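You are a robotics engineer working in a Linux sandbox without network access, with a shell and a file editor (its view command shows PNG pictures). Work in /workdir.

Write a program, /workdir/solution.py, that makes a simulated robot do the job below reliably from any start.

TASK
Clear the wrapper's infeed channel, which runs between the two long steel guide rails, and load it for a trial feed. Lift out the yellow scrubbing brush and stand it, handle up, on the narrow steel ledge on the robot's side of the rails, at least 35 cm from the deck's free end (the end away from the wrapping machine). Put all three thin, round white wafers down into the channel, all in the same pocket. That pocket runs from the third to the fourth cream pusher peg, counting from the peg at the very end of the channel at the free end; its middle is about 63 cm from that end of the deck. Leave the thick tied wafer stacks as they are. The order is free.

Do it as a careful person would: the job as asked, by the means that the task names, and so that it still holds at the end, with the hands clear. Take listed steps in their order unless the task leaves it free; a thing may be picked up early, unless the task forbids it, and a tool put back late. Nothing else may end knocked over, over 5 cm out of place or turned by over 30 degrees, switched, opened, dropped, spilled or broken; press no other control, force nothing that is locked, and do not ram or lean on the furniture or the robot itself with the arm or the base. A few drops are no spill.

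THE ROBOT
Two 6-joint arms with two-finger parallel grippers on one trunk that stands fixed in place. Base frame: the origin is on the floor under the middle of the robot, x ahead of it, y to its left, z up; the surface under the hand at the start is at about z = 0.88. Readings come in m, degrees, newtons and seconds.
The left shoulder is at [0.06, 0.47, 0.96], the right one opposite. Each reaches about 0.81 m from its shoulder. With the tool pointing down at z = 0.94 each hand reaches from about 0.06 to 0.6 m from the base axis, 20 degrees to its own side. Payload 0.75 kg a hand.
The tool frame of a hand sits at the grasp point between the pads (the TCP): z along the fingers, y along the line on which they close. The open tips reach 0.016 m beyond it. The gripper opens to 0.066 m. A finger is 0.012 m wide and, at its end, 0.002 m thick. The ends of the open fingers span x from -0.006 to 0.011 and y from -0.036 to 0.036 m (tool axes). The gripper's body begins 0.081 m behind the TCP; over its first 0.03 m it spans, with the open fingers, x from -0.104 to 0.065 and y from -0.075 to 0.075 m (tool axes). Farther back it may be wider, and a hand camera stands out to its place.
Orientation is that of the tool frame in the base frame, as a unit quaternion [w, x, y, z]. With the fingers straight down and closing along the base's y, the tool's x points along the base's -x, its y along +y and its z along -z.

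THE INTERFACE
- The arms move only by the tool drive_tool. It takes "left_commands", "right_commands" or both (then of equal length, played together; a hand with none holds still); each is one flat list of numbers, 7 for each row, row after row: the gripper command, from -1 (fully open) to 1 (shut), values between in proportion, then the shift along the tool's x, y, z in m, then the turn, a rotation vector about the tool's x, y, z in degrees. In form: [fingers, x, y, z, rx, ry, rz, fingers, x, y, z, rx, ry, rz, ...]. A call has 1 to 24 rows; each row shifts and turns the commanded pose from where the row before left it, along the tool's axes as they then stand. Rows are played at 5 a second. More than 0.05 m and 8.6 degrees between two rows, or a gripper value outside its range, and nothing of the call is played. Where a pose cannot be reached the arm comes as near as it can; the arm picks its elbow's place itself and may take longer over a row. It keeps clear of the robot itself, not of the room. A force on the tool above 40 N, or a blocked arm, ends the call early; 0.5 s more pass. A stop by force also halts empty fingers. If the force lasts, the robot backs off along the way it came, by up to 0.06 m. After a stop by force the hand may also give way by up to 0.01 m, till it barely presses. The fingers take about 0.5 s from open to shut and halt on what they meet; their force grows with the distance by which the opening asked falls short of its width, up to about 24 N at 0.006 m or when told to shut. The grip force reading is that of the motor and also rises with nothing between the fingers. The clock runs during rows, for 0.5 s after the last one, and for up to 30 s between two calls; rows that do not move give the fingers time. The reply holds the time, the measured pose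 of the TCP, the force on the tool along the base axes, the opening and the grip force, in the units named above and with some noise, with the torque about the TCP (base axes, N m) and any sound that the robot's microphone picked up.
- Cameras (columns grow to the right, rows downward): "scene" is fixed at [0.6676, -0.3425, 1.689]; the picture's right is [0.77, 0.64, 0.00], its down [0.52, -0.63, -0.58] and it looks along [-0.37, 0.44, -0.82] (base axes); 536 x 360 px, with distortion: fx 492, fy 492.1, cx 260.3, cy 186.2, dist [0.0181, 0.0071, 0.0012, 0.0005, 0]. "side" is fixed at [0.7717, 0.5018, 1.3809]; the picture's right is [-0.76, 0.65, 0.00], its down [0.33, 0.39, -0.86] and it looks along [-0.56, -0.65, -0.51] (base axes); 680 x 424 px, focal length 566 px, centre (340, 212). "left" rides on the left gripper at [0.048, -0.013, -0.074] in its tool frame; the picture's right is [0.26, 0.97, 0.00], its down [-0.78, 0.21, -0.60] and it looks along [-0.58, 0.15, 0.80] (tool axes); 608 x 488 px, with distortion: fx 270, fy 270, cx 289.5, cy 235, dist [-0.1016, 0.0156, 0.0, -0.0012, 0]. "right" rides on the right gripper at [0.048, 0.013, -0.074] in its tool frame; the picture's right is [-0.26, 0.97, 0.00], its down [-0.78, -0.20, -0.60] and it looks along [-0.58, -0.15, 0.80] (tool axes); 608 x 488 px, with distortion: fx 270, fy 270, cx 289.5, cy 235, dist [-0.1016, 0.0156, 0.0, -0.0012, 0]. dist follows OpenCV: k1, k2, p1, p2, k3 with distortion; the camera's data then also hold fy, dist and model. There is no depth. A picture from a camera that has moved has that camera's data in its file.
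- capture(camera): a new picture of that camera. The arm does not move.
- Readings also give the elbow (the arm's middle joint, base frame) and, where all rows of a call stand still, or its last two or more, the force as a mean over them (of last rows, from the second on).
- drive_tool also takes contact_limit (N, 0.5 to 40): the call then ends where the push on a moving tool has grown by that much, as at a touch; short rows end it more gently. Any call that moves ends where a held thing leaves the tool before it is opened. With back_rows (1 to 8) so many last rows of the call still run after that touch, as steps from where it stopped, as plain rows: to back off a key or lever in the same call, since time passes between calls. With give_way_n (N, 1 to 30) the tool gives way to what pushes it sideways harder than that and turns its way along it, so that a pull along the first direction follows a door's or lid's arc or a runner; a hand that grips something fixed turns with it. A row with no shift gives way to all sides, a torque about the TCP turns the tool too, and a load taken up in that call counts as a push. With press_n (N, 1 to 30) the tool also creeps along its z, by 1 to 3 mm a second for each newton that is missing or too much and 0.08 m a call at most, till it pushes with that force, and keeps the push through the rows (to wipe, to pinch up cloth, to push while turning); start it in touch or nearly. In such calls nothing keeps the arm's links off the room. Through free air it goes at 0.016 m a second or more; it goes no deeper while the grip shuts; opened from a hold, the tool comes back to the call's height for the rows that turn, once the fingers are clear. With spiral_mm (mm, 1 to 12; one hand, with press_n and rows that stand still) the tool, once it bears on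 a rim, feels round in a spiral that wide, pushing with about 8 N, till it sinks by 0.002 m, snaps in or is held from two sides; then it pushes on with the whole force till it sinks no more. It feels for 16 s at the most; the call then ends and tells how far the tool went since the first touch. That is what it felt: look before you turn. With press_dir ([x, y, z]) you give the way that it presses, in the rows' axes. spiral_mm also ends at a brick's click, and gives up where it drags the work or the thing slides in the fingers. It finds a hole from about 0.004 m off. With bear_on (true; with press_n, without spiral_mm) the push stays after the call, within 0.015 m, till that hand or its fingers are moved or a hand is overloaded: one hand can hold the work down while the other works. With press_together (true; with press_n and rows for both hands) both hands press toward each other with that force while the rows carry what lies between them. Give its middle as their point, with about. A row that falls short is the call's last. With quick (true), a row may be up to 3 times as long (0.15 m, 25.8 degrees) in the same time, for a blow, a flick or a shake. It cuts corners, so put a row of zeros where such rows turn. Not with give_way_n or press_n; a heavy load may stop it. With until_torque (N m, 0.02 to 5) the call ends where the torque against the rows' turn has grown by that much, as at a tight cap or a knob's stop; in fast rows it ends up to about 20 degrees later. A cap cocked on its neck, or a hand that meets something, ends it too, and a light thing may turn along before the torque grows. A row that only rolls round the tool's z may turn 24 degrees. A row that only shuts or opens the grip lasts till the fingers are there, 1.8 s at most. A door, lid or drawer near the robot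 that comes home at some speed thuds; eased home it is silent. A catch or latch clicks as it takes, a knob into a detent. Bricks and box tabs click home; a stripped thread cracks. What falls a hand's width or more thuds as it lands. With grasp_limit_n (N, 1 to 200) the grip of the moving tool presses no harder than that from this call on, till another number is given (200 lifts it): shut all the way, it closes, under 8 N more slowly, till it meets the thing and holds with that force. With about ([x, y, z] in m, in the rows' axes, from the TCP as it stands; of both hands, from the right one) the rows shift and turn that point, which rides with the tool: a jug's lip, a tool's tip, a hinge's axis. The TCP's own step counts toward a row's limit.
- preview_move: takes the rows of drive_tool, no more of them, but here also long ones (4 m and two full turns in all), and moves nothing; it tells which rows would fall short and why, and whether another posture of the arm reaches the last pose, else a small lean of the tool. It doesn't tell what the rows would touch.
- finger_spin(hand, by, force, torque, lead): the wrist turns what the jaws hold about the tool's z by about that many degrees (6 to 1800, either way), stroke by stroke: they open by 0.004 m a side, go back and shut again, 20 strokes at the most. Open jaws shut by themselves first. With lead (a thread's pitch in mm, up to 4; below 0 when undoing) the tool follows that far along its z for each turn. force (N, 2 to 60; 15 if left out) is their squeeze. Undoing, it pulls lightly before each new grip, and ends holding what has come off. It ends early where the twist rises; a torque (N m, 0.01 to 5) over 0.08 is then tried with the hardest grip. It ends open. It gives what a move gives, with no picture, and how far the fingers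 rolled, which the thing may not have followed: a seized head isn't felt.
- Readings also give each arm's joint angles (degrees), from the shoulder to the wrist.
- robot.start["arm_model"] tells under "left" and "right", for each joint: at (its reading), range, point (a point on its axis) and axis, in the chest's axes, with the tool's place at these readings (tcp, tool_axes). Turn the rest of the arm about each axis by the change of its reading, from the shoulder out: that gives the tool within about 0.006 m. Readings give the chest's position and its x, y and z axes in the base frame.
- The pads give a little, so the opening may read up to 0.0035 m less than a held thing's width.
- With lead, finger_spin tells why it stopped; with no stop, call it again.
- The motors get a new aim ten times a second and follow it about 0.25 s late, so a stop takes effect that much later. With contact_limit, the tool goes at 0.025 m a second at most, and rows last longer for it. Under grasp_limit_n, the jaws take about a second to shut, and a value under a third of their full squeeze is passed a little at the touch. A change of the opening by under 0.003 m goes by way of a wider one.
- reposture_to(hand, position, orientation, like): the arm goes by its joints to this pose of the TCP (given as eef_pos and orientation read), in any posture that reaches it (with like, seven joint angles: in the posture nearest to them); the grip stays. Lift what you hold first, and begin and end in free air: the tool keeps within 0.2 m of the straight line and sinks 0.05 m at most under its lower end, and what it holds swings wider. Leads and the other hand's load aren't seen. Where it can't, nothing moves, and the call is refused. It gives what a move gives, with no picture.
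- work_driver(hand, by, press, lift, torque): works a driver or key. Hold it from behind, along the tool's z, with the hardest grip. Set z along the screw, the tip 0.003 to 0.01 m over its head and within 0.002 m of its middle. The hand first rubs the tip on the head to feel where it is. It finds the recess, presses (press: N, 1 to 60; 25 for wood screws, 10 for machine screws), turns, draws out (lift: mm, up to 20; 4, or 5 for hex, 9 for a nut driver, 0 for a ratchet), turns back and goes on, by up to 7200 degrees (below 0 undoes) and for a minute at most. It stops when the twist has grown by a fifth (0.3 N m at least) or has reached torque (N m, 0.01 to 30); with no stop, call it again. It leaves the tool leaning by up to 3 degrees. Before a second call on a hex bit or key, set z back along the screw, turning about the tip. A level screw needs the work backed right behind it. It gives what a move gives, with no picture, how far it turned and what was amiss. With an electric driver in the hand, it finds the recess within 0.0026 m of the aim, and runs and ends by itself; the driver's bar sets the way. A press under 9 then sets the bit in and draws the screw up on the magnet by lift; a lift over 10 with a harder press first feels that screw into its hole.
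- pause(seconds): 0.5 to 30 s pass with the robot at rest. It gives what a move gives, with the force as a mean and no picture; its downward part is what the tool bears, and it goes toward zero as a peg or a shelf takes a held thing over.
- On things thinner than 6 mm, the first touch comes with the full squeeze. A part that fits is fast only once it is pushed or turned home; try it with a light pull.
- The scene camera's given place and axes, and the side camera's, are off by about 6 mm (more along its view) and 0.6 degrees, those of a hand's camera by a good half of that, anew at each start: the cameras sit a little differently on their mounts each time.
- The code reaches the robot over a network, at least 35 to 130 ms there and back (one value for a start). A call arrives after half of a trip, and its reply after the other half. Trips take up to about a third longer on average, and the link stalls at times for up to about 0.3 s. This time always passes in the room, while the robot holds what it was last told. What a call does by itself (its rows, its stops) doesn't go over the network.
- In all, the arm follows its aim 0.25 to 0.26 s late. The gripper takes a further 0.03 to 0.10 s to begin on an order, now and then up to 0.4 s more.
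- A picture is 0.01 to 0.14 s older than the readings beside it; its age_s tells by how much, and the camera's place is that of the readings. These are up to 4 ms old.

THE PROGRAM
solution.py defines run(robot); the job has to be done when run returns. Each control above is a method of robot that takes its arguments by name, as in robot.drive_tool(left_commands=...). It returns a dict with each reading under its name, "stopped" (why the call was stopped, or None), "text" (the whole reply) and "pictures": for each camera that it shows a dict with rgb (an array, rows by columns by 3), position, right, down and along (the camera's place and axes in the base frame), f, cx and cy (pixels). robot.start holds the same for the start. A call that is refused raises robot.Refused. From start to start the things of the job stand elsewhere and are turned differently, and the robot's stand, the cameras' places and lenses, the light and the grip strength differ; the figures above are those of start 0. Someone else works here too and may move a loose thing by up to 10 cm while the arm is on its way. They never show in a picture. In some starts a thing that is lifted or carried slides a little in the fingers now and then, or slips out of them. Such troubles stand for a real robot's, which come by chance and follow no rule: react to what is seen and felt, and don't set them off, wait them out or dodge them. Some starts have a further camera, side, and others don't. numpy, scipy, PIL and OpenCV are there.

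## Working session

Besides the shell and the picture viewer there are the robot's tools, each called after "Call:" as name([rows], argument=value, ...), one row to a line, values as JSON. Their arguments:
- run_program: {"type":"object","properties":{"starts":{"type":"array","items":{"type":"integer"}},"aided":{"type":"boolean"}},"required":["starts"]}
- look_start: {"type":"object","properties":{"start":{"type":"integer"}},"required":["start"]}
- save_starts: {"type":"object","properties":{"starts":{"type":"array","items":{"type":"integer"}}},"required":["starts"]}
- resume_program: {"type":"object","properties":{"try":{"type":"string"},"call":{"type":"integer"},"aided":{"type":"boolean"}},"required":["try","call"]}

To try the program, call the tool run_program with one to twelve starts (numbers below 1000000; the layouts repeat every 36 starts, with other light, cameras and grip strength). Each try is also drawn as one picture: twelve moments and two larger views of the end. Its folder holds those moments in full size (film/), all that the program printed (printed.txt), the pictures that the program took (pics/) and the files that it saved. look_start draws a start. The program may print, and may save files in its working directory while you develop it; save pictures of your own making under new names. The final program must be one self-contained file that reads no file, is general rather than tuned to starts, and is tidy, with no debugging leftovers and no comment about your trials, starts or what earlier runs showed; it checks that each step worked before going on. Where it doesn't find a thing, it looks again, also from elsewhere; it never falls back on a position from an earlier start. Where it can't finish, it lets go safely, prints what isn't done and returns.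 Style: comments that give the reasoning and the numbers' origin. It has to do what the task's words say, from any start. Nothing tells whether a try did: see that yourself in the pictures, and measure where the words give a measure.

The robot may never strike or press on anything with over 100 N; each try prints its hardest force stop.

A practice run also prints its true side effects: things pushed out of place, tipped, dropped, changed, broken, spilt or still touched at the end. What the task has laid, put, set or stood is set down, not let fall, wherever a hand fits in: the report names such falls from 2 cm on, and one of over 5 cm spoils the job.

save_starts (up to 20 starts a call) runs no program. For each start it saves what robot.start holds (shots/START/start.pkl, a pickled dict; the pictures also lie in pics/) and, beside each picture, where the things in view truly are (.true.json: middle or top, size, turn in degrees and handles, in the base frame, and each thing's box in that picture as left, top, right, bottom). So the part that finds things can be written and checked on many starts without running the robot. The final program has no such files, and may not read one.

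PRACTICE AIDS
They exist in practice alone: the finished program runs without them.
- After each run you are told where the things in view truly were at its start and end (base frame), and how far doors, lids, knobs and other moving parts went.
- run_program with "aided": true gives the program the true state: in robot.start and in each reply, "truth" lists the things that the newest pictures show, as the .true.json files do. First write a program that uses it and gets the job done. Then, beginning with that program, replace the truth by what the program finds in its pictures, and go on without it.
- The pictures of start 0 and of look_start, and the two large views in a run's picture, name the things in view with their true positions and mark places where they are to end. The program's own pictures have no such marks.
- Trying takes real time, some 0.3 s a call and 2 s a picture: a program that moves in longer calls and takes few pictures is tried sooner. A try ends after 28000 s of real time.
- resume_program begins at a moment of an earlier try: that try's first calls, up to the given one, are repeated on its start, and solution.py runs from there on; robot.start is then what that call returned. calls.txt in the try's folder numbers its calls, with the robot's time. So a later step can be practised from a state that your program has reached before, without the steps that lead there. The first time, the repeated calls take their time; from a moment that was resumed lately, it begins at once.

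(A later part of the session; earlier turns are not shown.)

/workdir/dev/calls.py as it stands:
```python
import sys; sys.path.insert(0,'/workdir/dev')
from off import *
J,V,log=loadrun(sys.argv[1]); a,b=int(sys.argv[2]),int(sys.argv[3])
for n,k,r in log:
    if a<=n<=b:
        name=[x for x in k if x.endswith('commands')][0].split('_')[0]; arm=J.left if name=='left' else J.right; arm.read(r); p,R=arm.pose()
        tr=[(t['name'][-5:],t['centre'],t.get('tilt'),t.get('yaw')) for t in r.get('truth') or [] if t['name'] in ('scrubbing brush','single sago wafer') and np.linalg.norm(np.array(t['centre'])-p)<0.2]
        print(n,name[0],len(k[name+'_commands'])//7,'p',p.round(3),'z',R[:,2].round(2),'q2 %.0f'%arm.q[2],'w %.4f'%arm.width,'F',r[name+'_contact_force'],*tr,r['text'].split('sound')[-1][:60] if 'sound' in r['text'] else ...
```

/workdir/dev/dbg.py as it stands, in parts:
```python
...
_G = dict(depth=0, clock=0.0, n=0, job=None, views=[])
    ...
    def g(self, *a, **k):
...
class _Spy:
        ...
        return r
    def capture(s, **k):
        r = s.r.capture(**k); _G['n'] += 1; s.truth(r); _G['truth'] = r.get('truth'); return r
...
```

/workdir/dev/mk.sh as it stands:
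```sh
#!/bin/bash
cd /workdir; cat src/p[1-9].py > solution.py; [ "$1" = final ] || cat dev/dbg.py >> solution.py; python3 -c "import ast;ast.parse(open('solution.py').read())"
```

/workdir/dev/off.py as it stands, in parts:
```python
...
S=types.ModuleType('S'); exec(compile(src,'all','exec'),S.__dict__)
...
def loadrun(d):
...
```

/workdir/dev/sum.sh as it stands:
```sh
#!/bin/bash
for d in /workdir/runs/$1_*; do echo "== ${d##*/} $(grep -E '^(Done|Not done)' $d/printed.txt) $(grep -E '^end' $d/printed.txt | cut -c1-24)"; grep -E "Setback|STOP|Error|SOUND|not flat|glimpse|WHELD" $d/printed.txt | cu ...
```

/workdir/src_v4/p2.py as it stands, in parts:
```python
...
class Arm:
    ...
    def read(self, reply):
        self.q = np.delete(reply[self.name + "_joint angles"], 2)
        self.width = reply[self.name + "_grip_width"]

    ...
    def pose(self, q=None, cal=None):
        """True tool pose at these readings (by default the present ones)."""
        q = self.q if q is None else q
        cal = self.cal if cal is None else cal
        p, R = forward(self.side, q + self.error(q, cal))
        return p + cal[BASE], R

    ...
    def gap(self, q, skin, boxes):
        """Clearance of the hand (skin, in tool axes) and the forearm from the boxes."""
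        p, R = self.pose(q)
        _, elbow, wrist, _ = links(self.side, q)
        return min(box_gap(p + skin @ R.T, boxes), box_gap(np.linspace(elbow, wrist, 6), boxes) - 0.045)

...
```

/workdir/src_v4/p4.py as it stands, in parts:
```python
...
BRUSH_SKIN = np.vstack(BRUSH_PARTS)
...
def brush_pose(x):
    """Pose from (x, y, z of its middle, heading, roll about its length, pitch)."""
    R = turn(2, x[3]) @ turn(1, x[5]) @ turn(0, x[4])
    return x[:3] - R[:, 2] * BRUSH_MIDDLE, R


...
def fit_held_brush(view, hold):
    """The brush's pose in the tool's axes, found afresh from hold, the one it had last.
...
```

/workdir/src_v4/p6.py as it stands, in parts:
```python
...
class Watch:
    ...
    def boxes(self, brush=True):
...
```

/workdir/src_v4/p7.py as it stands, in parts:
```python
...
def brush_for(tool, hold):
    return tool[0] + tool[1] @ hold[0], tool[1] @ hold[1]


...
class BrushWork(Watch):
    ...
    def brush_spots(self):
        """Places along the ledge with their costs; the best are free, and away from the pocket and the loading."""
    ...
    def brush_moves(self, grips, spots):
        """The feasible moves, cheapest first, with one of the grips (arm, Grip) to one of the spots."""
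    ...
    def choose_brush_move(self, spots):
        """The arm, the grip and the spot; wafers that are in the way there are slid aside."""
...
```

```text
truly, at the start (base frame, m): scrubbing brush middle [0.653, -0.167, 0.922], turned 88.0 degrees; rear ledge top [0.455, 0.12, 0.88], turned 90.0 degrees; single sago wafer middle [0.483, 0.068, 0.882], turned -151.0 degrees; single sago wafer middle [0.472, -0.088, 0.882], turned -81.0 degrees; single sago wafer middle [0.485, -0.219, 0.882], turned -2.0 degrees; chain pusher middle [0.65, -0.28, 0.882], slid to -0.0 (shut -0.104, open 0.004); chain pusher middle [0.65, -0.065, 0.882], slid to -0.0 (shut -0.104, open 0.004); fanned tied wafer stack middle [0.65, 0.204, 0.916], turned 90.0 degrees; chain pusher middle [0.65, 0.15, 0.882], slid to -0.0 (shut -0.104, open 0.004)
truly, at the end (base frame, m): scrubbing brush middle [0.487, -0.347, 0.922], turned 88.0 degrees; rear ledge top [0.455, 0.12, 0.88], turned 90.0 degrees; single sago wafer middle [0.653, -0.14, 0.891], turned -95.0 degrees; tail feed pocket top [0.65, -0.173, 0.88], turned 90.0 degrees; single sago wafer middle [0.652, -0.139, 0.887], turned -25.0 degrees; single sago wafer middle [0.653, -0.141, 0.882], turned 53.0 degrees; medium tied wafer stack middle [0.45, 0.5, 0.917], turned 90.0 degrees; long tied wafer stack middle [0.45, 0.65, 0.917], turned 90.0 degrees; long tied wafer stack middle [0.65, 0.417, 0.916], turned 90.0 degrees
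truly, parts that move: chain pusher slides from -104 (shut) to 4 (open) mm: -0 at the start, -0 to -0 on the way, -0 at the end; sliding guide rail slides from 0 (shut) to 30 (open) mm: 0 at the start, 0 to 0 on the way, 0 at the end; chain pusher slides from -95 (shut) to 13 (open) mm: -0 at the start, -0 to -0 on the way, -0 at the end; tail clamp knob turns from 0 (shut) to 180 (open) degrees: 0 at the start, 0 to 0 on the way, 0 at the end; chain carrier slides from -363 (shut) to 1749 (open) mm: 0 at the start, 0 to 0 on the way, 0 at the end; chain carrier slides from -793 (shut) to 1320 (open) mm: 0 at the start, 0 to 0 on the way, 0 at the end; chain pusher slides from -4 (shut) to 104 (open) mm: -0 at the start, -0 to -0 on the way, -0 at the end; chain carrier slides from -578 (shut) to 1534 (open) mm: 0 at the start, 0 to 0 on the way, 0 at the end
                                                                                                                                                                                                                                                                                                                                                                                                                                                                                                                                                                                                                                                                                                                                                                                                                                                                                                                                                                                                                                                                                                                                                                                                                                                                                                                                                                                                                                                                                                                                                                                       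                                                                                                                                                                                                                                                                                                                                                                                                                                                                                                                                                                                                                                                                                                                                                                                                                                                                                                                                                                                                           .

start 195812: the program ran to its end; ended at 445 s after 255 calls; force stops 0; side effects: none; picture: runs/035_start195812/film.png
truly, at the start (base frame, m): scrubbing brush middle [0.55, -0.078, 0.922], turned 90.0 degrees; rear ledge top [0.355, 0.22, 0.88], turned 90.0 degrees; single sago wafer middle [0.34, 0.154, 0.882], turned -144.0 degrees; tail feed pocket top [0.55, -0.073, 0.88], turned 90.0 degrees; single sago wafer middle [0.375, -0.045, 0.882], turned -28.0 degrees; single sago wafer middle [0.375, -0.175, 0.882], turned -69.0 degrees; chain pusher middle [0.55, -0.18, 0.882], slid to -0.0 (shut -0.104, open 0.004); chain pusher middle [0.55, 0.035, 0.882], slid to -0.0 (shut -0.104, open 0.004); chain pusher middle [0.55, 0.25, 0.882], slid to -0.0 (shut -0.104, open 0.004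); fanned tied wafer stack middle [0.55, 0.304, 0.916], turned 90.0 degrees; chain pusher middle [0.55, -0.395, 0.882], slid to -0.0 (shut -0.104, open 0.004); chain carrier middle [0.546, -0.18, 0.794], slid to 0.0 (shut -0.46, open 1.653); chain carrier middle [0.546, -0.062, 0.794], slid to 0.0 (shut -0.578, open 1.534); chain carrier middle [0.546, 0.25, 0.794], slid to 0.0 (shut -0.89, open 1.223); sliding guide rail middle [0.623, 0.287, 0.903], slid to 0.0 (shut 0.0, open 0.03)
truly, at the end (base frame, m): scrubbing brush middle [0.387, -0.243, 0.922], turned 90.0 degrees; rear ledge top [0.355, 0.22, 0.88], turned 90.0 degrees; single sago wafer middle [0.551, -0.037, 0.891], turned -62.0 degrees; tail feed pocket top [0.55, -0.073, 0.88], turned 90.0 degrees; single sago wafer middle [0.548, -0.034, 0.887], turned 53.0 degrees; single sago wafer middle [0.549, -0.038, 0.882], turned 13.0 degrees; medium tied wafer stack middle [0.35, 0.6, 0.917], turned 90.0 degrees; long tied wafer stack middle [0.55, 0.517, 0.916], turned 90.0 degrees; chain pusher middle [0.55, 0.465, 0.882], slid to -0.0 (shut -0.104, open 0.004); fanned tied wafer stack middle [0.55, 0.304, 0.916], turned 90.0 degrees; chain pusher middle [0.55, -0.395, 0.882], slid to -0.0 (shut -0.104, open 0.004); long tied wafer stack middle [0.35, 0.75, 0.917], turned 90.0 degrees; chain pusher middle [0.55, -0.609, 0.873], slid to -0.0 (shut -0.095, open 0.013)
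truly, parts that move: chain pusher slides from -104 (shut) to 4 (open) mm: -0 at the start, -0 to -0 on the way, -0 at the end; chain carrier slides from -460 (shut) to 1653 (open) mm: 0 at the start, 0 to 0 on the way, 0 at the end; chain carrier slides from -578 (shut) to 1534 (open) mm: 0 at the start, 0 to 0 on the way, 0 at the end; chain carrier slides from -890 (shut) to 1223 (open) mm: 0 at the start, 0 to 0 on the way, 0 at the end; sliding guide rail slides from 0 (shut) to 30 (open) mm: 0 at the start, 0 to 0 on the way, 0 at the end; chain pusher slides from -95 (shut) to 13 (open) mm: -0 at the start, -0 to -0 on the way, -0 at the end; chain pusher slides from -4 (shut) to 104 (open) mm: -0 at the start, -0 to -0 on the way, -0 at the end; tail clamp knob turns from 0 (shut) to 180 (open) degrees: 0 at the start, 0 to 0 on the way, 0 at the end
                                                                                                                                                                                                                                                                                                                                                                                                                                                                                                                                                                                                                                                                                                                                                                                                                                                                                                                                                                                                                                                                                                                                                                                                                                                                                                                                                                                                                                                                                                                                                                                       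                                                                                                                                                                                                                                                                                                                                                                                                                                                                                                                                                                                                                                                                                                                                                                                                                                                                                                                                                                                                           .

start 144335: the program ran to its end; ended at 436 s after 270 calls; force stops 0; side effects: none; picture: runs/035_start144335/film.png
truly, at the start (base frame, m): scrubbing brush middle [0.55, -0.078, 0.922], turned 90.0 degrees; rear ledge top [0.355, 0.22, 0.88], turned 90.0 degrees; single sago wafer middle [0.4, 0.178, 0.882], turned -168.0 degrees; tail feed pocket top [0.55, -0.073, 0.88], turned 90.0 degrees; single sago wafer middle [0.339, 0.035, 0.882], turned 175.0 degrees; single sago wafer middle [0.314, -0.184, 0.882], turned 35.0 degrees; chain pusher middle [0.55, -0.609, 0.873], slid to -0.0 (shut -0.095, open 0.013); chain pusher middle [0.55, 0.035, 0.882], slid to -0.0 (shut -0.104, open 0.004); chain pusher middle [0.55, 0.25, 0.882], slid to -0.0 (shut -0.104, open 0.004);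 fanned tied wafer stack middle [0.55, 0.304, 0.916], turned 90.0 degrees; chain pusher middle [0.55, -0.18, 0.882], slid to -0.0 (shut -0.104, open 0.004)
truly, at the end (base frame, m): scrubbing brush middle [0.388, -0.247, 0.922], turned 90.0 degrees; rear ledge top [0.355, 0.22, 0.88], turned 90.0 degrees; single sago wafer middle [0.549, -0.037, 0.891], turned -89.0 degrees; tail feed pocket top [0.55, -0.073, 0.88], turned 90.0 degrees; single sago wafer middle [0.551, -0.013, 0.887], turned -110.0 degrees; single sago wafer middle [0.549, -0.03, 0.882], turned 118.0 degrees; medium tied wafer stack middle [0.35, 0.6, 0.917], turned 90.0 degrees; long tied wafer stack middle [0.55, 0.517, 0.916], turned 90.0 degrees; chain pusher middle [0.55, 0.465, 0.882], slid to -0.0 (shut -0.104, open 0.004); chain pusher middle [0.55, -0.395, 0.882], slid to -0.0 (shut -0.104, open 0.004); fanned tied wafer stack middle [0.55, 0.304, 0.916], turned 90.0 degrees; long tied wafer stack middle [0.35, 0.75, 0.917], turned 90.0 degrees; chain pusher middle [0.55, -0.609, 0.873], slid to -0.0 (shut -0.095, open 0.013)
truly, parts that move: chain pusher slides from -95 (shut) to 13 (open) mm: -0 at the start, -0 to -0 on the way, -0 at the end; chain pusher slides from -104 (shut) to 4 (open) mm: -0 at the start, -0 to -0 on the way, -0 at the end; sliding guide rail slides from 0 (shut) to 30 (open) mm: 0 at the start, 0 to 0 on the way, 0 at the end; tail clamp knob turns from 0 (shut) to 180 (open) degrees: 0 at the start, 0 to 0 on the way, 0 at the end; chain carrier slides from -460 (shut) to 1653 (open) mm: 0 at the start, 0 to 0 on the way, 0 at the end; chain carrier slides from -363 (shut) to 1749 (open) mm: 0 at the start, 0 to 0 on the way, 0 at the end; chain pusher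 slides from -4 (shut) to 104 (open) mm: -0 at the start, -0 to -0 on the way, -0 at the end; chain carrier slides from -793 (shut) to 1320 (open) mm: 0 at the start, 0 to 0 on the way, 0 at the end
                                                                                                                                                                                                                                                                                                                                                                                                                                                                                                                                                                                                                                                                                                                                                                                                                                                                                                                                                                                                                                                                                                                                                                                                                                                                                                                                                                                                                                                                                                                                                                                                                                                                                                                                                                                                                                                                                                                                                                                                                                                                                                                                                                                                                                                                                         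                                                                                                                                                                                                                                                                                                         .

start 449366: the program ran to its end; ended at 422 s after 245 calls; force stops 0; side effects: none; picture: runs/035_start449366/film.png
truly, at the start (base frame, m): scrubbing brush middle [0.55, 0.022, 0.922], turned 90.0 degrees; rear ledge top [0.355, 0.32, 0.88], turned 90.0 degrees; single sago wafer middle [0.379, 0.306, 0.882], turned 154.0 degrees; single sago wafer middle [0.32, 0.191, 0.882], turned -20.0 degrees; single sago wafer middle [0.395, -0.05, 0.882], turned 177.0 degrees; chain pusher middle [0.55, -0.509, 0.873], slid to -0.0 (shut -0.095, open 0.013); fanned tied wafer stack middle [0.55, 0.404, 0.916], turned 90.0 degrees; chain pusher middle [0.55, 0.35, 0.882], slid to -0.0 (shut -0.104, open 0.004); chain pusher middle [0.55, 0.135, 0.882], slid to -0.0 (shut -0.104, open 0.004); sliding guide rail middle [0.623, 0.387, 0.903], slid to 0.0 (shut 0.0, open 0.03); chain carrier middle [0.546, 0.253, 0.794], slid to 0.0 (shut -0.793, open 1.32); chain carrier middle [0.546, 0.135, 0.794], slid to 0.0 (shut -0.675, open 1.438); chain pusher middle [0.55, 0.565, 0.882], slid to -0.0 (shut -0.104, open 0.004); chain carrier middle [0.546, 0.038, 0.794], slid to 0.0 (shut -0.578, open 1.534)
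truly, at the end (base frame, m): scrubbing brush middle [0.392, 0.458, 0.922], turned 90.0 degrees; rear ledge top [0.355, 0.32, 0.88], turned 90.0 degrees; single sago wafer middle [0.553, -0.021, 0.887], turned 77.0 degrees; tail feed pocket top [0.55, 0.027, 0.88], turned 90.0 degrees; single sago wafer middle [0.551, -0.021, 0.882], turned -98.0 degrees; single sago wafer middle [0.549, -0.008, 0.891], turned 98.0 degrees; fanned tied wafer stack middle [0.55, 0.404, 0.916], turned 90.0 degrees; medium tied wafer stack middle [0.35, 0.7, 0.917], turned 90.0 degrees; long tied wafer stack middle [0.55, 0.617, 0.916], turned 90.0 degrees; chain pusher middle [0.55, 0.565, 0.882], slid to -0.0 (shut -0.104, open 0.004); chain pusher middle [0.55, -0.509, 0.873], slid to -0.0 (shut -0.095, open 0.013); chain pusher middle [0.55, 0.35, 0.882], slid to -0.0 (shut -0.104, open 0.004); sliding guide rail middle [0.623, 0.387, 0.903], slid to 0.0 (shut 0.0, open 0.03); chain pusher middle [0.55, -0.295, 0.882], slid to -0.0 (shut -0.104, open 0.004); wafer crumb middle [0.452, 0.162, 0.926], turned 95.0 degrees
truly, parts that move: chain pusher slides from -95 (shut) to 13 (open) mm: -0 at the start, -0 to -0 on the way, -0 at the end; chain pusher slides from -104 (shut) to 4 (open) mm: -0 at the start, -0 to -0 on the way, -0 at the end; sliding guide rail slides from 0 (shut) to 30 (open) mm: 0 at the start, 0 to 0 on the way, 0 at the end; chain carrier slides from -793 (shut) to 1320 (open) mm: 0 at the start, 0 to 0 on the way, 0 at the end; chain carrier slides from -675 (shut) to 1438 (open) mm: 0 at the start, 0 to 0 on the way, 0 at the end; chain carrier slides from -578 (shut) to 1534 (open) mm: 0 at the start, 0 to 0 on the way, 0 at the end; tail clamp knob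 turns from 0 (shut) to 180 (open) degrees: 0 at the start, 0 to 0 on the way, 0 at the end; chain carrier slides from -460 (shut) to 1653 (open) mm: 0 at the start, 0 to 0 on the way, 0 at the end
                                                                                                                                                                                                                                                                                                                                                                                                                                                                                                                                                                                                                                                                                                                                                                                                                                                                                                                                                                                                                                                                                                                                                                                                                                                                                                                                                                                                                                                                                                                                                                                                                                                                                                                                                                                                                                                                                                                                                                                                                                                                                                                                                                                                                                                                                          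                                                                                                                                                                                                                                                                                                        .

start 564137: the program ran to its end; ended at 436 s after 268 calls; force stops 0; side effects: none; picture: runs/035_start564137/film.png
truly, at the start (base frame, m): scrubbing brush middle [0.55, 0.222, 0.922], turned 90.0 degrees; rear ledge top [0.355, 0.52, 0.88], turned 90.0 degrees; single sago wafer middle [0.329, 0.145, 0.882], turned 160.0 degrees; tail feed pocket top [0.55, 0.227, 0.88], turned 90.0 degrees; single sago wafer middle [0.325, 0.017, 0.882], turned -18.0 degrees; single sago wafer middle [0.386, -0.109, 0.882], turned 106.0 degrees; medium tied wafer stack middle [0.35, 0.9, 0.917], turned 90.0 degrees; long tied wafer stack middle [0.35, 1.05, 0.917], turned 90.0 degrees; long tied wafer stack middle [0.55, 0.817, 0.916], turned 90.0 degrees; chain pusher middle [0.55, 0.765, 0.882], slid to -0.0 (shut -0.104, open 0.004); fanned tied wafer stack middle [0.55, 0.604, 0.916], turned 90.0 degrees; chain pusher middle [0.55, -0.309, 0.873], slid to -0.0 (shut -0.095, open 0.013); chain pusher middle [0.55, 0.98, 0.882], slid to -0.0 (shut -0.104, open 0.004); chain pusher middle [0.55, 0.55, 0.882], slid to -0.0 (shut -0.104, open 0.004)
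truly, at the end (base frame, m): scrubbing brush middle [0.384, 0.494, 0.922], turned 90.0 degrees; rear ledge top [0.355, 0.52, 0.88], turned 90.0 degrees; single sago wafer middle [0.548, 0.192, 0.882], turned 78.0 degrees; tail feed pocket top [0.55, 0.227, 0.88], turned 90.0 degrees; single sago wafer middle [0.547, 0.192, 0.887], turned -102.0 degrees; single sago wafer middle [0.547, 0.191, 0.891], turned 21.0 degrees; wafer crumb middle [0.452, 0.362, 0.926], turned 95.0 degrees; fanned tied wafer stack middle [0.55, 0.604, 0.916], turned 90.0 degrees; chain pusher middle [0.55, 0.55, 0.882], slid to -0.0 (shut -0.104, open 0.004); chain pusher middle [0.55, 0.335, 0.882], slid to -0.0 (shut -0.104, open 0.004); chain pusher middle [0.55, -0.309, 0.873], slid to -0.0 (shut -0.095, open 0.013); sliding guide rail middle [0.623, 0.587, 0.903], slid to 0.0 (shut 0.0, open 0.03)
truly, parts that move: chain pusher slides from -104 (shut) to 4 (open) mm: -0 at the start, -0 to -0 on the way, -0 at the end; chain pusher slides from -95 (shut) to 13 (open) mm: -0 at the start, -0 to -0 on the way, -0 at the end; sliding guide rail slides from 0 (shut) to 30 (open) mm: 0 at the start, 0 to 0 on the way, 0 at the end; tail clamp knob turns from 0 (shut) to 180 (open) degrees: 0 at the start, 0 to 0 on the way, 0 at the end; chain carrier slides from -675 (shut) to 1438 (open) mm: 0 at the start, 0 to 0 on the way, 0 at the end; chain carrier slides from -793 (shut) to 1320 (open) mm: 0 at the start, 0 to 0 on the way, 0 at the end; chain pusher slides from -4 (shut) to 104 (open) mm: -0 at the start, -0 to -0 on the way, -0 at the end; chain carrier slides from -890 (shut) to 1223 (open) mm: 0 at the start, 0 to 0 on the way, 0 at the end
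                                                                                                                                                                                                                                                                                                                                                                                                                                                                                                                                                                                                                                                                                                                                                                                                                                                                                                                                                                                                                                                                                                                                                                                                                                                                                                                                                                                                                                                                                                                                                                                                                                                                                                                                                                                                                                                                                                                                                                                                                                                                                                                                                                                                                                                                                                                                                                                                                                                                                                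                                                                                                  .

start 301664: the program ran to its end; ended at 441 s after 264 calls; force stops 0; side effects: none; picture: runs/035_start301664/film.png
truly, at the start (base frame, m): scrubbing brush middle [0.6, -0.078, 0.922], turned 90.0 degrees; rear ledge top [0.405, 0.22, 0.88], turned 90.0 degrees; single sago wafer middle [0.378, 0.194, 0.882], turned 134.0 degrees; tail feed pocket top [0.6, -0.073, 0.88], turned 90.0 degrees; single sago wafer middle [0.422, 0.064, 0.882], turned -99.0 degrees; single sago wafer middle [0.362, -0.103, 0.882], turned 107.0 degrees; chain pusher middle [0.6, -0.608, 0.873], slid to -0.0 (shut -0.095, open 0.013); chain pusher middle [0.6, 0.035, 0.882], slid to -0.0 (shut -0.104, open 0.004); chain pusher middle [0.6, 0.25, 0.882], slid to -0.0 (shut -0.104, open 0.004); fanned tied wafer stack middle [0.6, 0.304, 0.916], turned 90.0 degrees
truly, at the end (base frame, m): scrubbing brush middle [0.44, -0.245, 0.922], turned 91.0 degrees; rear ledge top [0.405, 0.22, 0.88], turned 90.0 degrees; single sago wafer middle [0.599, -0.032, 0.887], turned -143.0 degrees; tail feed pocket top [0.6, -0.073, 0.88], turned 90.0 degrees; single sago wafer middle [0.601, -0.033, 0.891], turned -19.0 degrees; single sago wafer middle [0.603, -0.034, 0.882], turned -175.0 degrees; medium tied wafer stack middle [0.4, 0.6, 0.917], turned 90.0 degrees; long tied wafer stack middle [0.6, 0.517, 0.916], turned 90.0 degrees; long tied wafer stack middle [0.4, 0.75, 0.917], turned 90.0 degrees; chain pusher middle [0.6, -0.395, 0.882], slid to -0.0 (shut -0.104, open 0.004); chain pusher middle [0.6, 0.465, 0.882], slid to -0.0 (shut -0.104, open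 0.004); fanned tied wafer stack middle [0.6, 0.304, 0.916], turned 90.0 degrees
truly, parts that move: chain pusher slides from -95 (shut) to 13 (open) mm: -0 at the start, -0 to -0 on the way, -0 at the end; chain pusher slides from -104 (shut) to 4 (open) mm: -0 at the start, -0 to -0 on the way, -0 at the end; sliding guide rail slides from 0 (shut) to 30 (open) mm: 0 at the start, 0 to 0 on the way, 0 at the end; chain carrier slides from -793 (shut) to 1320 (open) mm: 0 at the start, 0 to 0 on the way, 0 at the end; chain carrier slides from -675 (shut) to 1438 (open) mm: 0 at the start, 0 to 0 on the way, 0 at the end; chain carrier slides from -578 (shut) to 1534 (open) mm: 0 at the start, 0 to 0 on the way, 0 at the end; chain pusher slides from -4 (shut) to 104 (open) mm: -0 at the start, -0 to -0 on the way, -0 at the end; chain carrier slides from -244 (shut) to 1868 (open) mm: 0 at the start, 0 to 0 on the way, 0 at the end
                                                                                                                                                                                                                                                                                                                                                                                                                                                                                                                                                                                                                                                                                                                                                                                                                                                                                                                                                                                                                                                                                                                                                                                                                                                                                                                                                                                                                                                                                                        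                                                                                                                                                                                                                                                                                                                                                                                                                                                                                                                                                                                                                                                                                                                                                                                                                                                                                                                                                                                                                                                                                          .

start 459959: the program ran to its end; ended at 445 s after 269 calls; force stops 0; side effects: none; picture: runs/035_start459959/film.png
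truly, at the start (base frame, m): scrubbing brush middle [0.6, 0.172, 0.922], turned 90.0 degrees; rear ledge top [0.405, 0.47, 0.88], turned 90.0 degrees; single sago wafer middle [0.412, 0.185, 0.882], turned -28.0 degrees; single sago wafer middle [0.385, 0.071, 0.882], turned -98.0 degrees; single sago wafer middle [0.375, -0.032, 0.882], turned 88.0 degrees; chain pusher middle [0.6, 0.285, 0.882], slid to -0.0 (shut -0.104, open 0.004); chain pusher middle [0.6, -0.145, 0.882], slid to -0.0 (shut -0.104, open 0.004); chain pusher middle [0.6, 0.07, 0.882], slid to -0.0 (shut -0.104, open 0.004); chain carrier middle [0.596, 0.285, 0.794], slid to 0.0 (shut -0.675, open 1.438); chain carrier middle [0.596, 0.188, 0.794], slid to 0.0 (shut -0.578, open 1.534); chain pusher middle [0.6, 0.5, 0.882], slid to -0.0 (shut -0.104, open 0.004); chain pusher middle [0.6, 0.188, 0.782], slid to -0.0 (shut -0.004, open 0.104); fanned tied wafer stack middle [0.6, 0.554, 0.916], turned 90.0 degrees; chain carrier middle [0.596, -0.027, 0.794], slid to 0.0 (shut -0.363, open 1.749)
truly, at the end (base frame, m): scrubbing brush middle [0.434, 0.446, 0.922], turned 89.0 degrees; rear ledge top [0.405, 0.47, 0.88], turned 90.0 degrees; single sago wafer middle [0.597, 0.14, 0.882], turned -111.0 degrees; tail feed pocket top [0.6, 0.177, 0.88], turned 90.0 degrees; single sago wafer middle [0.597, 0.135, 0.887], turned -180.0 degrees; single sago wafer middle [0.597, 0.139, 0.891], turned 4.0 degrees; wafer crumb middle [0.502, 0.312, 0.926], turned 95.0 degrees; fanned tied wafer stack middle [0.6, 0.554, 0.916], turned 90.0 degrees; chain pusher middle [0.6, 0.5, 0.882], slid to -0.0 (shut -0.104, open 0.004)
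truly, parts that move: chain pusher slides from -104 (shut) to 4 (open) mm: -0 at the start, -0 to -0 on the way, -0 at the end; chain carrier slides from -675 (shut) to 1438 (open) mm: 0 at the start, 0 to 0 on the way, 0 at the end; chain carrier slides from -578 (shut) to 1534 (open) mm: 0 at the start, 0 to 0 on the way, 0 at the end; chain pusher slides from -4 (shut) to 104 (open) mm: -0 at the start, -0 to -0 on the way, -0 at the end; chain carrier slides from -363 (shut) to 1749 (open) mm: 0 at the start, 0 to 0 on the way, 0 at the end; chain pusher slides from -95 (shut) to 13 (open) mm: -0 at the start, -0 to -0 on the way, -0 at the end; sliding guide rail slides from 0 (shut) to 30 (open) mm: 0 at the start, 0 to 0 on the way, 0 at the end; chain carrier slides from -890 (shut) to 1223 (open) mm: 0 at the start, 0 to 0 on the way, 0 at the end
                                                                                                                                                                                                                                                                                                                                                                                                                                                                                                                                                                                                                                                                                                                                                                                                                                                                                                                                                                                                                                                                                                                                                                                                                                                                                                                                                                                                                                                                                                                                                                                         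                                                                                                                                                                                                                                                                                                                                                                                                                                                                                                                                                                                                                                                                                                                                                                                                                                                                                                                                                                                                         .

start 652238: the program ran to its end; ended at 502 s after 285 calls; force stops 0; side effects: none; picture: runs/035_start652238/film.png
truly, at the start (base frame, m): scrubbing brush middle [0.55, 0.122, 0.922], turned 90.0 degrees; rear ledge top [0.355, 0.42, 0.88], turned 90.0 degrees; single sago wafer middle [0.402, 0.114, 0.882], turned 119.0 degrees; tail feed pocket top [0.55, 0.127, 0.88], turned 90.0 degrees; single sago wafer middle [0.399, -0.055, 0.882], turned 92.0 degrees; single sago wafer middle [0.386, -0.207, 0.882], turned 59.0 degrees; chain pusher middle [0.55, 0.235, 0.882], slid to -0.0 (shut -0.104, open 0.004); chain pusher middle [0.55, -0.195, 0.882], slid to -0.0 (shut -0.104, open 0.004); chain pusher middle [0.55, 0.02, 0.882], slid to -0.0 (shut -0.104, open 0.004); chain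 carrier middle [0.546, -0.077, 0.794], slid to 0.0 (shut -0.363, open 1.749); chain pusher middle [0.55, -0.077, 0.782], slid to -0.0 (shut -0.004, open 0.104); chain carrier middle [0.546, 0.02, 0.794], slid to 0.0 (shut -0.46, open 1.653); chain pusher middle [0.55, 0.45, 0.882], slid to -0.0 (shut -0.104, open 0.004); chain carrier middle [0.546, 0.353, 0.794], slid to 0.0 (shut -0.793, open 1.32)
truly, at the end (base frame, m): scrubbing brush middle [0.387, 0.396, 0.922], turned 90.0 degrees; rear ledge top [0.355, 0.42, 0.88], turned 90.0 degrees; single sago wafer middle [0.551, 0.089, 0.882], turned 38.0 degrees; tail feed pocket top [0.55, 0.127, 0.88], turned 90.0 degrees; single sago wafer middle [0.553, 0.085, 0.887], turned 9.0 degrees; single sago wafer middle [0.551, 0.086, 0.891], turned -21.0 degrees; fanned tied wafer stack middle [0.55, 0.504, 0.916], turned 90.0 degrees; wafer crumb middle [0.452, 0.262, 0.926], turned 95.0 degrees; chain pusher middle [0.55, 0.45, 0.882], slid to -0.0 (shut -0.104, open 0.004); chain pusher middle [0.55, -0.409, 0.873], slid to -0.0 (shut -0.095, open 0.013); sliding guide rail middle [0.623, 0.487, 0.903], slid to 0.0 (shut 0.0, open 0.03)
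truly, parts that move: chain pusher slides from -104 (shut) to 4 (open) mm: -0 at the start, -0 to -0 on the way, -0 at the end; chain carrier slides from -363 (shut) to 1749 (open) mm: 0 at the start, 0 to 0 on the way, 0 at the end; chain pusher slides from -4 (shut) to 104 (open) mm: -0 at the start, -0 to -0 on the way, -0 at the end; chain carrier slides from -460 (shut) to 1653 (open) mm: 0 at the start, 0 to 0 on the way, -0 at the end; chain carrier slides from -793 (shut) to 1320 (open) mm: 0 at the start, 0 to 0 on the way, 0 at the end; sliding guide rail slides from 0 (shut) to 30 (open) mm: 0 at the start, 0 to 0 on the way, 0 at the end; chain pusher slides from -95 (shut) to 13 (open) mm: -0 at the start, -0 to -0 on the way, -0 at the end; chain carrier slides from -890 (shut) to 1223 (open) mm: 0 at the start, 0 to 0 on the way, 0 at the end
                                                                                                                                                                                                                                                                                                                                                                                                                                                                                                                                                                                                                                                                                                                                                                                                                                                                                                                                                                                                                                                                                                                                                                                                                                                                                                                                                                                                                                                                                                                                                                                        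                                                                                                                                                                                                                                                                                                                                                                                                                                                                                                                                                                                                                                                                                                                                                                                                                                                                                                                                                                                                          .

start 131105: the program ran to its end; ended at 472 s after 295 calls; force stops 0; side effects: none; picture: runs/035_start131105/film.png
truly, at the start (base frame, m): scrubbing brush middle [0.552, -0.187, 0.922], turned 99.0 degrees; rear ledge top [0.355, 0.12, 0.88], turned 90.0 degrees; single sago wafer middle [0.369, 0.009, 0.882], turned 163.0 degrees; tail feed pocket top [0.55, -0.173, 0.88], turned 90.0 degrees; single sago wafer middle [0.391, -0.311, 0.882], turned 122.0 degrees; single sago wafer middle [0.333, -0.437, 0.882], turned -118.0 degrees; medium tied wafer stack middle [0.35, 0.5, 0.917], turned 90.0 degrees; long tied wafer stack middle [0.35, 0.65, 0.917], turned 90.0 degrees; long tied wafer stack middle [0.55, 0.417, 0.916], turned 90.0 degrees; chain pusher middle [0.55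, 0.365, 0.882], slid to -0.0 (shut -0.104, open 0.004); chain pusher middle [0.55, 0.58, 0.882], slid to -0.0 (shut -0.104, open 0.004); chain pusher middle [0.55, -0.28, 0.882], slid to -0.0 (shut -0.104, open 0.004); short tied wafer stack middle [0.55, 0.68, 0.916], turned 90.0 degrees; fanned tied wafer stack middle [0.55, 0.204, 0.916], turned 90.0 degrees; chain pusher middle [0.55, -0.495, 0.882], slid to -0.0 (shut -0.104, open 0.004)
truly, at the end (base frame, m): scrubbing brush middle [0.383, -0.344, 0.922], turned 90.0 degrees; rear ledge top [0.355, 0.12, 0.88], turned 90.0 degrees; single sago wafer middle [0.548, -0.133, 0.891], turned -122.0 degrees; tail feed pocket top [0.55, -0.173, 0.88], turned 90.0 degrees; single sago wafer middle [0.553, -0.131, 0.887], turned -154.0 degrees; single sago wafer middle [0.546, -0.139, 0.882], turned -34.0 degrees; medium tied wafer stack middle [0.35, 0.5, 0.917], turned 90.0 degrees; long tied wafer stack middle [0.35, 0.65, 0.917], turned 90.0 degrees; long tied wafer stack middle [0.55, 0.417, 0.916], turned 90.0 degrees; chain pusher middle [0.55, -0.495, 0.882], slid to -0.0 (shut -0.104, open 0.004); chain pusher middle [0.55, 0.365, 0.882], slid to -0.0 (shut -0.104, open 0.004); short tied wafer stack middle [0.55, 0.68, 0.916], turned 90.0 degrees; chain pusher middle [0.55, -0.28, 0.882], slid to -0.0 (shut -0.104, open 0.004)
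truly, parts that move: chain pusher slides from -104 (shut) to 4 (open) mm: -0 at the start, -0 to -0 on the way, -0 at the end; sliding guide rail slides from 0 (shut) to 30 (open) mm: 0 at the start, 0 to 0 on the way, 0 at the end; chain pusher slides from -95 (shut) to 13 (open) mm: -0 at the start, -0 to -0 on the way, -0 at the end; tail clamp knob turns from 0 (shut) to 180 (open) degrees: 0 at the start, 0 to 0 on the way, 0 at the end; chain carrier slides from -244 (shut) to 1868 (open) mm: 0 at the start, 0 to 0 on the way, 0 at the end; chain carrier slides from -148 (shut) to 1965 (open) mm: 0 at the start, 0 to 0 on the way, 0 at the end; chain pusher slides from -4 (shut) to 104 (open) mm: -0 at the start, -0 to -0 on the way, -0 at the end; chain carrier slides from -363 (shut) to 1749 (open) mm: 0 at the start, 0 to 0 on the way, 0 at the end
                                                                                                                                                                                                                                                                                                                                                                                                                                                                                                                                                                                                                                                                                                                                                                                                                                                                                                                                                                                                                                                                                                                                                                                                                                                                                                                                                                                                                                                                                                                                                                                       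                                                                                                                                                                                                                                                                                                                                                                                                                                                                                                                                                                                                                                                                                                                                                                                                                                                                                                                                                                                                           .

start 687848: the program ran to its end; ended at 436 s after 256 calls; force stops 0; side effects: none; picture: runs/035_start687848/film.png
truly, at the start (base frame, m): scrubbing brush middle [0.65, 0.122, 0.922], turned 90.0 degrees; rear ledge top [0.455, 0.42, 0.88], turned 90.0 degrees; single sago wafer middle [0.444, 0.203, 0.882], turned 101.0 degrees; tail feed pocket top [0.65, 0.127, 0.88], turned 90.0 degrees; single sago wafer middle [0.403, -0.028, 0.882], turned -88.0 degrees; single sago wafer middle [0.5, -0.078, 0.882], turned 102.0 degrees; chain pusher middle [0.65, 0.235, 0.882], slid to -0.0 (shut -0.104, open 0.004); chain pusher middle [0.65, 0.02, 0.882], slid to -0.0 (shut -0.104, open 0.004)
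truly, at the end (base frame, m): scrubbing brush middle [0.479, 0.394, 0.922], turned 89.0 degrees; rear ledge top [0.455, 0.42, 0.88], turned 90.0 degrees; single sago wafer middle [0.653, 0.089, 0.882], turned 39.0 degrees; tail feed pocket top [0.65, 0.127, 0.88], turned 90.0 degrees; single sago wafer middle [0.652, 0.09, 0.887], turned -150.0 degrees; single sago wafer middle [0.653, 0.091, 0.891], turned 38.0 degrees; fanned tied wafer stack middle [0.65, 0.504, 0.916], turned 90.0 degrees
truly, parts that move: chain pusher slides from -104 (shut) to 4 (open) mm: -0 at the start, -0 to -0 on the way, -0 at the end; sliding guide rail slides from 0 (shut) to 30 (open) mm: 0 at the start, 0 to 0 on the way, 0 at the end; chain carrier slides from -890 (shut) to 1223 (open) mm: 0 at the start, 0 to 0 on the way, 0 at the end; chain carrier slides from -793 (shut) to 1320 (open) mm: 0 at the start, 0 to 0 on the way, 0 at the end; chain carrier slides from -578 (shut) to 1534 (open) mm: 0 at the start, 0 to 0 on the way, 0 at the end; chain carrier slides from -460 (shut) to 1653 (open) mm: 0 at the start, 0 to 0 on the way, 0 at the end; chain carrier slides from -363 (shut) to 1749 (open) mm: 0 at the start, 0 to 0 on the way, 0 at the end; chain pusher slides from -95 (shut) to 13 (open) mm: -0 at the start, -0 to -0 on the way, -0 at the end
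                                                                                                                                                                                                                                                                                                                                                                                                                                                                                                                                                                                                                                                                                                                                                                                                                                                                                                                                                                                                                                                                                                                                                                                                                                                                                                                                                                                                                                                                                                                                                                                                                                                                                                                                                                                                                                                                                                                                                                                                                                                                                                                                                                                                                                                                                                                                                                                                                                                                                                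                                                                                                  .
```

```bash
cd /workdir; cut -c1-200 runs/035_start776342/printed.txt; tail -8 runs/035_start776342/calls.txt; cd dev; python3 calls.py /workdir/runs/035_start776342 50 70 | cut -c1-200; cd ..; dev/sum.sh 035 | grep -v WHELD
```

```text
   0.0 #0 >survey
cx y0 0.5524255727268826 -0.022999999999999632 wafers [[ 0.3128 -0.2412],[ 0.3933 -0.1238],[ 0.384  -0.3603]]
left [ 0.201 -0.176  0.052 -0.692 -0.744  2.398  0.423 -0.071  0.051  0.096  0.146 -0.001  0.001  0.005 -0.     0.     0.   ]
right [-0.485  0.11  -0.426  1.74  -0.283 -2.94  -0.133 -0.329 -0.168 -0.123 -0.199  0.001  0.002 -0.003  0.    -0.    -0.002]
  62.4 #40 >move_brush
  62.4 #40  >find_brush
   brush X 0.001 [ 0.553 -0.027  0.922] [-0.01  1.    0.  ] [0. 0. 1.]
  72.8 #46  >search_ledge 3
  72.8 #46  >carry_brush {32}
   MOVE left w 0.022 op 0.048 d12 [ 0.27 -0.76 -0.59] -> [0.386 0.266 0.894] x [ 0.  1. -0.] up [-0.  0.  1.] [6, 10, 17, 2]
   MOVE left w 0.022 op 0.048 d12 [ 0.27 -0.76 -0.59] -> [0.386 0.266 0.894] x [ 0.  1. -0.] up [-0.  0.  1.] [6, 10, 17, 2]
   HELD up [0.05 0.11 0.99] slide [ 3. -0. -3.] w 0.022
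Setback: the brush cannot be carried on
  96.8 #60 >recover
   STOP #61 stopped in row 4 (left hand): the force on the tool passed its limit at 40 N (the readings are from after the stop); the commanded pose is now the measured one
Traceback (most recent call last):
  File "solution.py", line 2015, in run
    try: _run(spy)
         ~~~~^^^^^
  File "solution.py", line 1932, in run
    job.attempt(job.move_brush, 4)
    ~~~~~~~~~~~^^^^^^^^^^^^^^^^^^^
  File "solution.py", line 1893, in attempt
    self.recover()
    ~~~~~~~~~~~~^^
  File "solution.py", line 1963, in g
    try: r = f(self, *a, **k)
             ~^^^^^^^^^^^^^^^
  File "solution.py", line 1879, in recover
    arm.lower(boxes)
    ~~~~~~~~~^^^^^^^
  File "solution.py", line 441, in lower
    self.line(p - UP * max(0.0, drop - 0.02), step=0.005, touching=True)
    ~~~~~~~~~^^^^^^^^^^^^^^^^^^^^^^^^^^^^^^^^^^^^^^^^^^^^^^^^^^^^^^^^^^^
  File "solution.py", line 391, in line
    self.follow(path, **how)
    ~~~~~~~~~~~^^^^^^^^^^^^^
  File "solution.py", line 370, in follow
    self.reanchor()
    ~~~~~~~~~~~~~^^
  File "solution.py", line 284, in reanchor
    self.read(self.robot.reposture_to(hand=self.name, position=p.tolist(), orientation=orientation.tolist(),
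              ^^^^^^^^^^^^^^^^^^^^^^^
AttributeError: '_Spy' object has no attribute 'reposture_to'

end 119 s, 61 calls                                                                                                                                                                                     
54 88.9 s capture
55 90.9 s drive_tool
56 91.9 s drive_tool
57 92.8 s drive_tool
58 94.4 s drive_tool
59 96.8 s drive_tool
60 96.8 s capture
61 119.2 s drive_tool
50 l 4 p [ 0.545 -0.012  0.969] z [ 0.27 -0.76 -0.6 ] q2 57 w 0.0479 F [-18.5, 14.3, 0.2] 
51 l 2 p [ 0.546 -0.008  0.961] z [ 0.27 -0.75 -0.6 ] q2 58 w 0.0479 F [8.1, -6.7, 5.4] 
52 l 2 p [ 0.549 -0.008  0.978] z [ 0.28 -0.76 -0.58] q2 57 w 0.0479 F [2.2, -2.0, -5.9] 
53 l 2 p [ 0.544 -0.011  0.964] z [ 0.27 -0.76 -0.59] q2 58 w 0.0479 F [3.2, -0.4, 5.0] 
55 l 7 p [ 0.554 -0.038  0.945] z [ 0.27 -0.76 -0.6 ] q2 47 w 0.0479 F [-23.3, 17.9, -1.5] 
56 l 2 p [ 0.557 -0.035  0.951] z [ 0.28 -0.76 -0.59] q2 47 w 0.0479 F [-2.7, 1.6, -8.3] 
57 l 2 p [ 0.556 -0.036  0.946] z [ 0.27 -0.75 -0.6 ] q2 46 w 0.0479 F [-24.2, 17.9, -0.3] 
58 l 4 p [ 0.556 -0.037  0.946] z [ 0.27 -0.75 -0.6 ] q2 46 w 0.0220 F [0.8, 0.3, 3.8] 
59 l 8 p [ 0.555 -0.036  1.012] z [ 0.27 -0.75 -0.6 ] q2 35 w 0.0220 F [-26.0, 20.6, -8.1] 
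61 l 13 p [ 0.554 -0.037  1.008] z [ 0.27 -0.75 -0.6 ] q2 37 w 0.0220 F [-16.3, 12.8, -7.1] 
== 035_start131105 Done. end 472 s, 295 calls    
      1 Setback: a wafer is not where it was
== 035_start144335 Done. end 436 s, 270 calls    
== 035_start195812 Done. end 444 s, 255 calls    
== 035_start301664 Done. end 441 s, 264 calls    
      1 Setback: a wafer is not where it was
== 035_start304595 Done. end 484 s, 287 calls    
      1 Setback: a wafer is not where it was
== 035_start449366 Done. end 422 s, 245 calls    
== 035_start459959 Done. end 444 s, 269 calls    
== 035_start564137 Done. end 436 s, 268 calls    
== 035_start652238 Done. end 502 s, 285 calls    
      1 Setback: the brush cannot be carried on
== 035_start687848 Done. end 436 s, 256 calls    
== 035_start71969 Done. end 438 s, 271 calls    
== 035_start776342  end 119 s, 61 calls     
      1 Setback: the brush cannot be carried on
      1    STOP #61 stopped in row 4 (left hand): the force on the tool passed its limit at 40 N (the readings are from after the stop); t
      1 AttributeError: '_Spy' object has no attribute 'reposture_to'
```

```bash
cd /workdir; python3 - <<'E'
s=open('dev/dbg.py').read()
s=s.replace("    def capture(s, **k):","    def reposture_to(s, **k):\n        r = s.r.reposture_to(**k); _G['n'] += 1; print('   REANCHOR #%d' % _G['n'], r['stopped']); return r\n    def capture(s, **k):")
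open('dev/dbg.py','w').write(s)
E
cat dev/off.py; grep -n -B3 -A14 "cannot be carried" runs/035_start652238/printed.txt | cut -c1-170; cd dev; python3 calls.py /workdir/runs/035_start652238 52 70 | cut -c1-200
```

```text
import sys,pickle,json,glob,time,numpy as np,cv2,types
np.set_printoptions(precision=4,suppress=True,linewidth=200)
src=''.join(open(f).read() for f in sorted(glob.glob('/workdir/src/p*.py')))
S=types.ModuleType('S'); exec(compile(src,'all','exec'),S.__dict__)
OFFS=json.load(open('/workdir/dev/offs.json'))
def loadlog(n,run='010'):
    st,LOG=pickle.load(open(f'/workdir/runs/{run}_start{n}/log.pkl','rb'))
    robot=types.SimpleNamespace(start=st); arms={a:S.Arm(robot,a) for a in('left','right')}
    V=[]
    for l in LOG:
        if l['arm']: arms[l['arm']].width=l['width']
        V.append(S.View(l['pic'],arms.get(l['arm'])))
    T={}
    for l in LOG:
        for t in l['truth'] or []:
            if 'centre' in t: T[(t['name'],tuple(t['centre']))]=t
    W=np.array([k[1][:2] for k in T if k[0]=='single sago wafer']); B=[T[k] for k in T if k[0]=='scrubbing brush'][0]
    return robot,arms,V,W,B,OFFS[str(n%36)]
def rect(v,xr,yr,step,z):
    uv=v.pixels(v.directions(S.grid(xr,yr,step,z))).astype(np.float32); return cv2.remap(v.rgb,uv[...,0],uv[...,1],cv2.INTER_LINEAR)
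def save(p,rgb): cv2.imwrite(p,np.ascontiguousarray(rgb[:,:,::-1]))
def tile(ims,nc):
    ims=list(ims)
    while len(ims)%nc: ims.append(ims[0]*0)
    return np.vstack([np.hstack(ims[i:i+nc]) for i in range(0,len(ims),nc)])
def calibrated(n):
    robot,arms,V,W,B,(cx,y0)=loadlog(n); cals,c,y=pickle.load(open('/workdir/dev/cals.pkl','rb'))[n]
    for a,cal in zip(arms.values(),cals): a.cal=cal
    for v in V[1:]: v.refresh()
    d=np.array([c-cx,y-y0]); return list(arms.values()),V[1:],W+d,np.r_[B['centre'][:2]+d,B['yaw']],c,y
def lastrun(n=None):
    return sorted(glob.glob('/workdir/runs/*' if n is None else f'/workdir/runs/*_start{n}'))[-1]
def loadrun(d):
    if not d.startswith('/'): d=glob.glob(f'/workdir/runs/{d}_*')[0] if '_' not in d else '/workdir/runs/'+d
    st,views,log=pickle.load(open(d+'/log.pkl','rb')); J=S.Job(types.SimpleNamespace(start=st))
    try:
        cals,J.cx,J.y0,J.wafers=pickle.load(open(d+'/state.pkl','rb'))
        for a,c in zip(J.arms,cals): a.cal=c
    except FileNotFoundError: pass
    A={a.name:a for a in J.arms}; V={}
    for l in views:
        if l["arm"]: A[l["arm"]].width=l["width"]; A[l["arm"]].load=1 if 0.012<l["width"]<0.042 else None
        V[l['n']]=S.View(l['pic'],A.get(l['arm'])); V[l['n']].truth=l.get('truth'); V[l['n']].width=l['width']
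    return J,V,log
10-   MOVE left w 0.022 op 0.048 d16 [ 0.01 -0.67 -0.74] -> [0.386 0.392 0.894] x [-0.  1. -0.] up [0. 0. 1.] [6, 14, 16, 2]
11-   MOVE left w 0.022 op 0.048 d16 [ 0.01 -0.67 -0.74] -> [0.386 0.392 0.894] x [-0.  1. -0.] up [0. 0. 1.] [6, 14, 16, 2]
12-   HELD up [-0.    0.74  0.67] slide [-17.   0.  19.] w 0.0239
13:Setback: the brush cannot be carried on
14-  89.5 #55 >recover
15- 132.6 #61 >move_brush
16- 132.6 #61  >find_brush
17-   brush X -0.001 [0.551 0.073 0.943] [-0.01  0.95 -0.31] [0.03 0.31 0.95]
18- 146.9 #69  >search_ledge 3
19- 146.9 #69  >carry_brush {32}
20-   MOVE left w 0.022 op 0.048 d12 [ 0.19 -0.73 -0.66] -> [0.386 0.392 0.894] x [-0.  1. -0.] up [0. 0. 1.] [6, 14, 18, 2]
21-   MOVE left w 0.022 op 0.048 d12 [ 0.19 -0.73 -0.66] -> [0.386 0.392 0.894] x [-0.  1. -0.] up [0. 0. 1.] [6, 14, 18, 2]
22-   HELD up [0.02 0.3  0.95] slide [0. 0. 0.] w 0.0212
23-   HELD up [0. 0. 1.] slide [0. 0. 0.] w 0.0212
24-   HELD up [-0.01  0.    1.  ] slide [0. 0. 0.] w 0.0212
25-   HELD up [-0. -0.  1.] slide [0. 0. 0.] w 0.0212
26- 191.7 #97   >find_brush
27-   brush X -0.162 [0.39  0.393 0.922] [0.02 1.   0.  ] [0. 0. 1.]
52 l 6 p [0.553 0.107 0.943] z [ 0.   -0.67 -0.74] q2 55 w 0.0486 F [-21.8, 12.7, -0.7] 
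53 l 4 p [0.553 0.107 0.942] z [ 0.   -0.67 -0.74] q2 55 w 0.0216 F [-20.0, 10.9, 1.3] 
54 l 9 p [0.551 0.107 1.011] z [-0.   -0.66 -0.75] q2 44 w 0.0239 F [-26.1, 14.2, -9.8] 
56 l 13 p [0.551 0.098 0.994] z [ 0.03 -0.71 -0.7 ] q2 52 w 0.0234 F [18.2, -8.9, 26.8] 
57 l 4 p [0.55  0.096 0.993] z [ 0.03 -0.71 -0.7 ] q2 52 w 0.0234 F [12.8, -8.1, 25.1] 
58 l 4 p [0.55  0.092 0.993] z [ 0.04 -0.72 -0.69] q2 53 w 0.0235 F [7.1, -7.7, 25.1] 
59 l 4 p [0.551 0.092 0.991] z [ 0.02 -0.67 -0.74] q2 47 w 0.0235 F [-24.7, 14.0, -6.2] 
60 l 11 p [0.549 0.091 0.989] z [ 0.01 -0.67 -0.74] q2 46 w 0.0473 F [-17.6, 9.9, -2.7] 
61 l 7 p [0.548 0.091 1.049] z [ 0.   -0.67 -0.74] q2 29 w 0.0473 F [-29.6, 14.6, -10.7] 
62 l 18 p [0.429 0.125 1.111] z [ 0.5  -0.07 -0.86] q2 66 w 0.0642 F [14.0, -18.4, 10.6] 
64 l 16 p [0.536 0.136 1.09 ] z [ 0.21 -0.45 -0.87] q2 41 w 0.0642 F [-26.0, 15.1, -14.7] 
66 l 8 p [0.492 0.088 1.091] z [ 0.44 -0.2  -0.88] q2 47 w 0.0642 F [21.8, -22.5, 13.3] 
68 l 5 p [0.483 0.149 1.056] z [ 0.5  -0.52 -0.69] q2 93 w 0.0642 F [15.0, -11.5, 4.7] 
70 l 9 p [0.545 0.119 1.024] z [ 0.19 -0.73 -0.66] q2 68 w 0.0642 F [-20.7, 9.7, -5.8] 
```

```bash
cd /workdir/dev; cat > t38.py <<'E'
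from off import *
J,V,log=loadrun('/workdir/runs/035_start776342')
J.brush=S.brush_pose(np.array([0.553,-0.027,0.922,90.5,0,0])); J.brush_measured=True
arm,grip,y=J.choose_brush_move(J.brush_spots()); print(arm.name,grip.tool[1][:,2],y)
legs=next(J.brush_moves([(arm,grip)],{y:0}))[3]; print([l[:,2].round(0) for l in legs])
arm.target=legs[0][-1]
p,R=S.fit_held_brush(V[60],grip.hold); g=grip._replace(tool=arm.pose(arm.target),hold=(p,R))
bp,bR=S.brush_for(g.tool,g.hold); print('lowest',(bp+S.BRUSH_SKIN@bR.T)[:,2].min(),bR[:,2])
load=p+S.BRUSH_SKIN@R.T; boxes=J.boxes(brush=False)
print([round(min(arm.gap(q,load,boxes) for q in l),4) for l in legs[1:]])
t=time.time(); m=next(J.brush_moves([(arm,g)],{y:0}),None); print(m is not None,time.time()-t)
E
python3 t38.py
```

```text
left [ 0.271  -0.7576 -0.5938] 0.26600000000000007
[array([45., 44., 42., 39., 37., 33.]), array([43., 51., 57., 62., 67., 71., 75., 79., 82., 85.]), array([ 89.,  93.,  97., 100., 104., 107., 110., 112., 115., 117., 119., 122., 123., 125., 127., 128., 129.]), array([130., 130.])]
lowest 0.9426200096452884 [0.0457 0.1172 0.9921]
[0.0176, 0.0176, 0.0036]
False 0.9184455871582031
```

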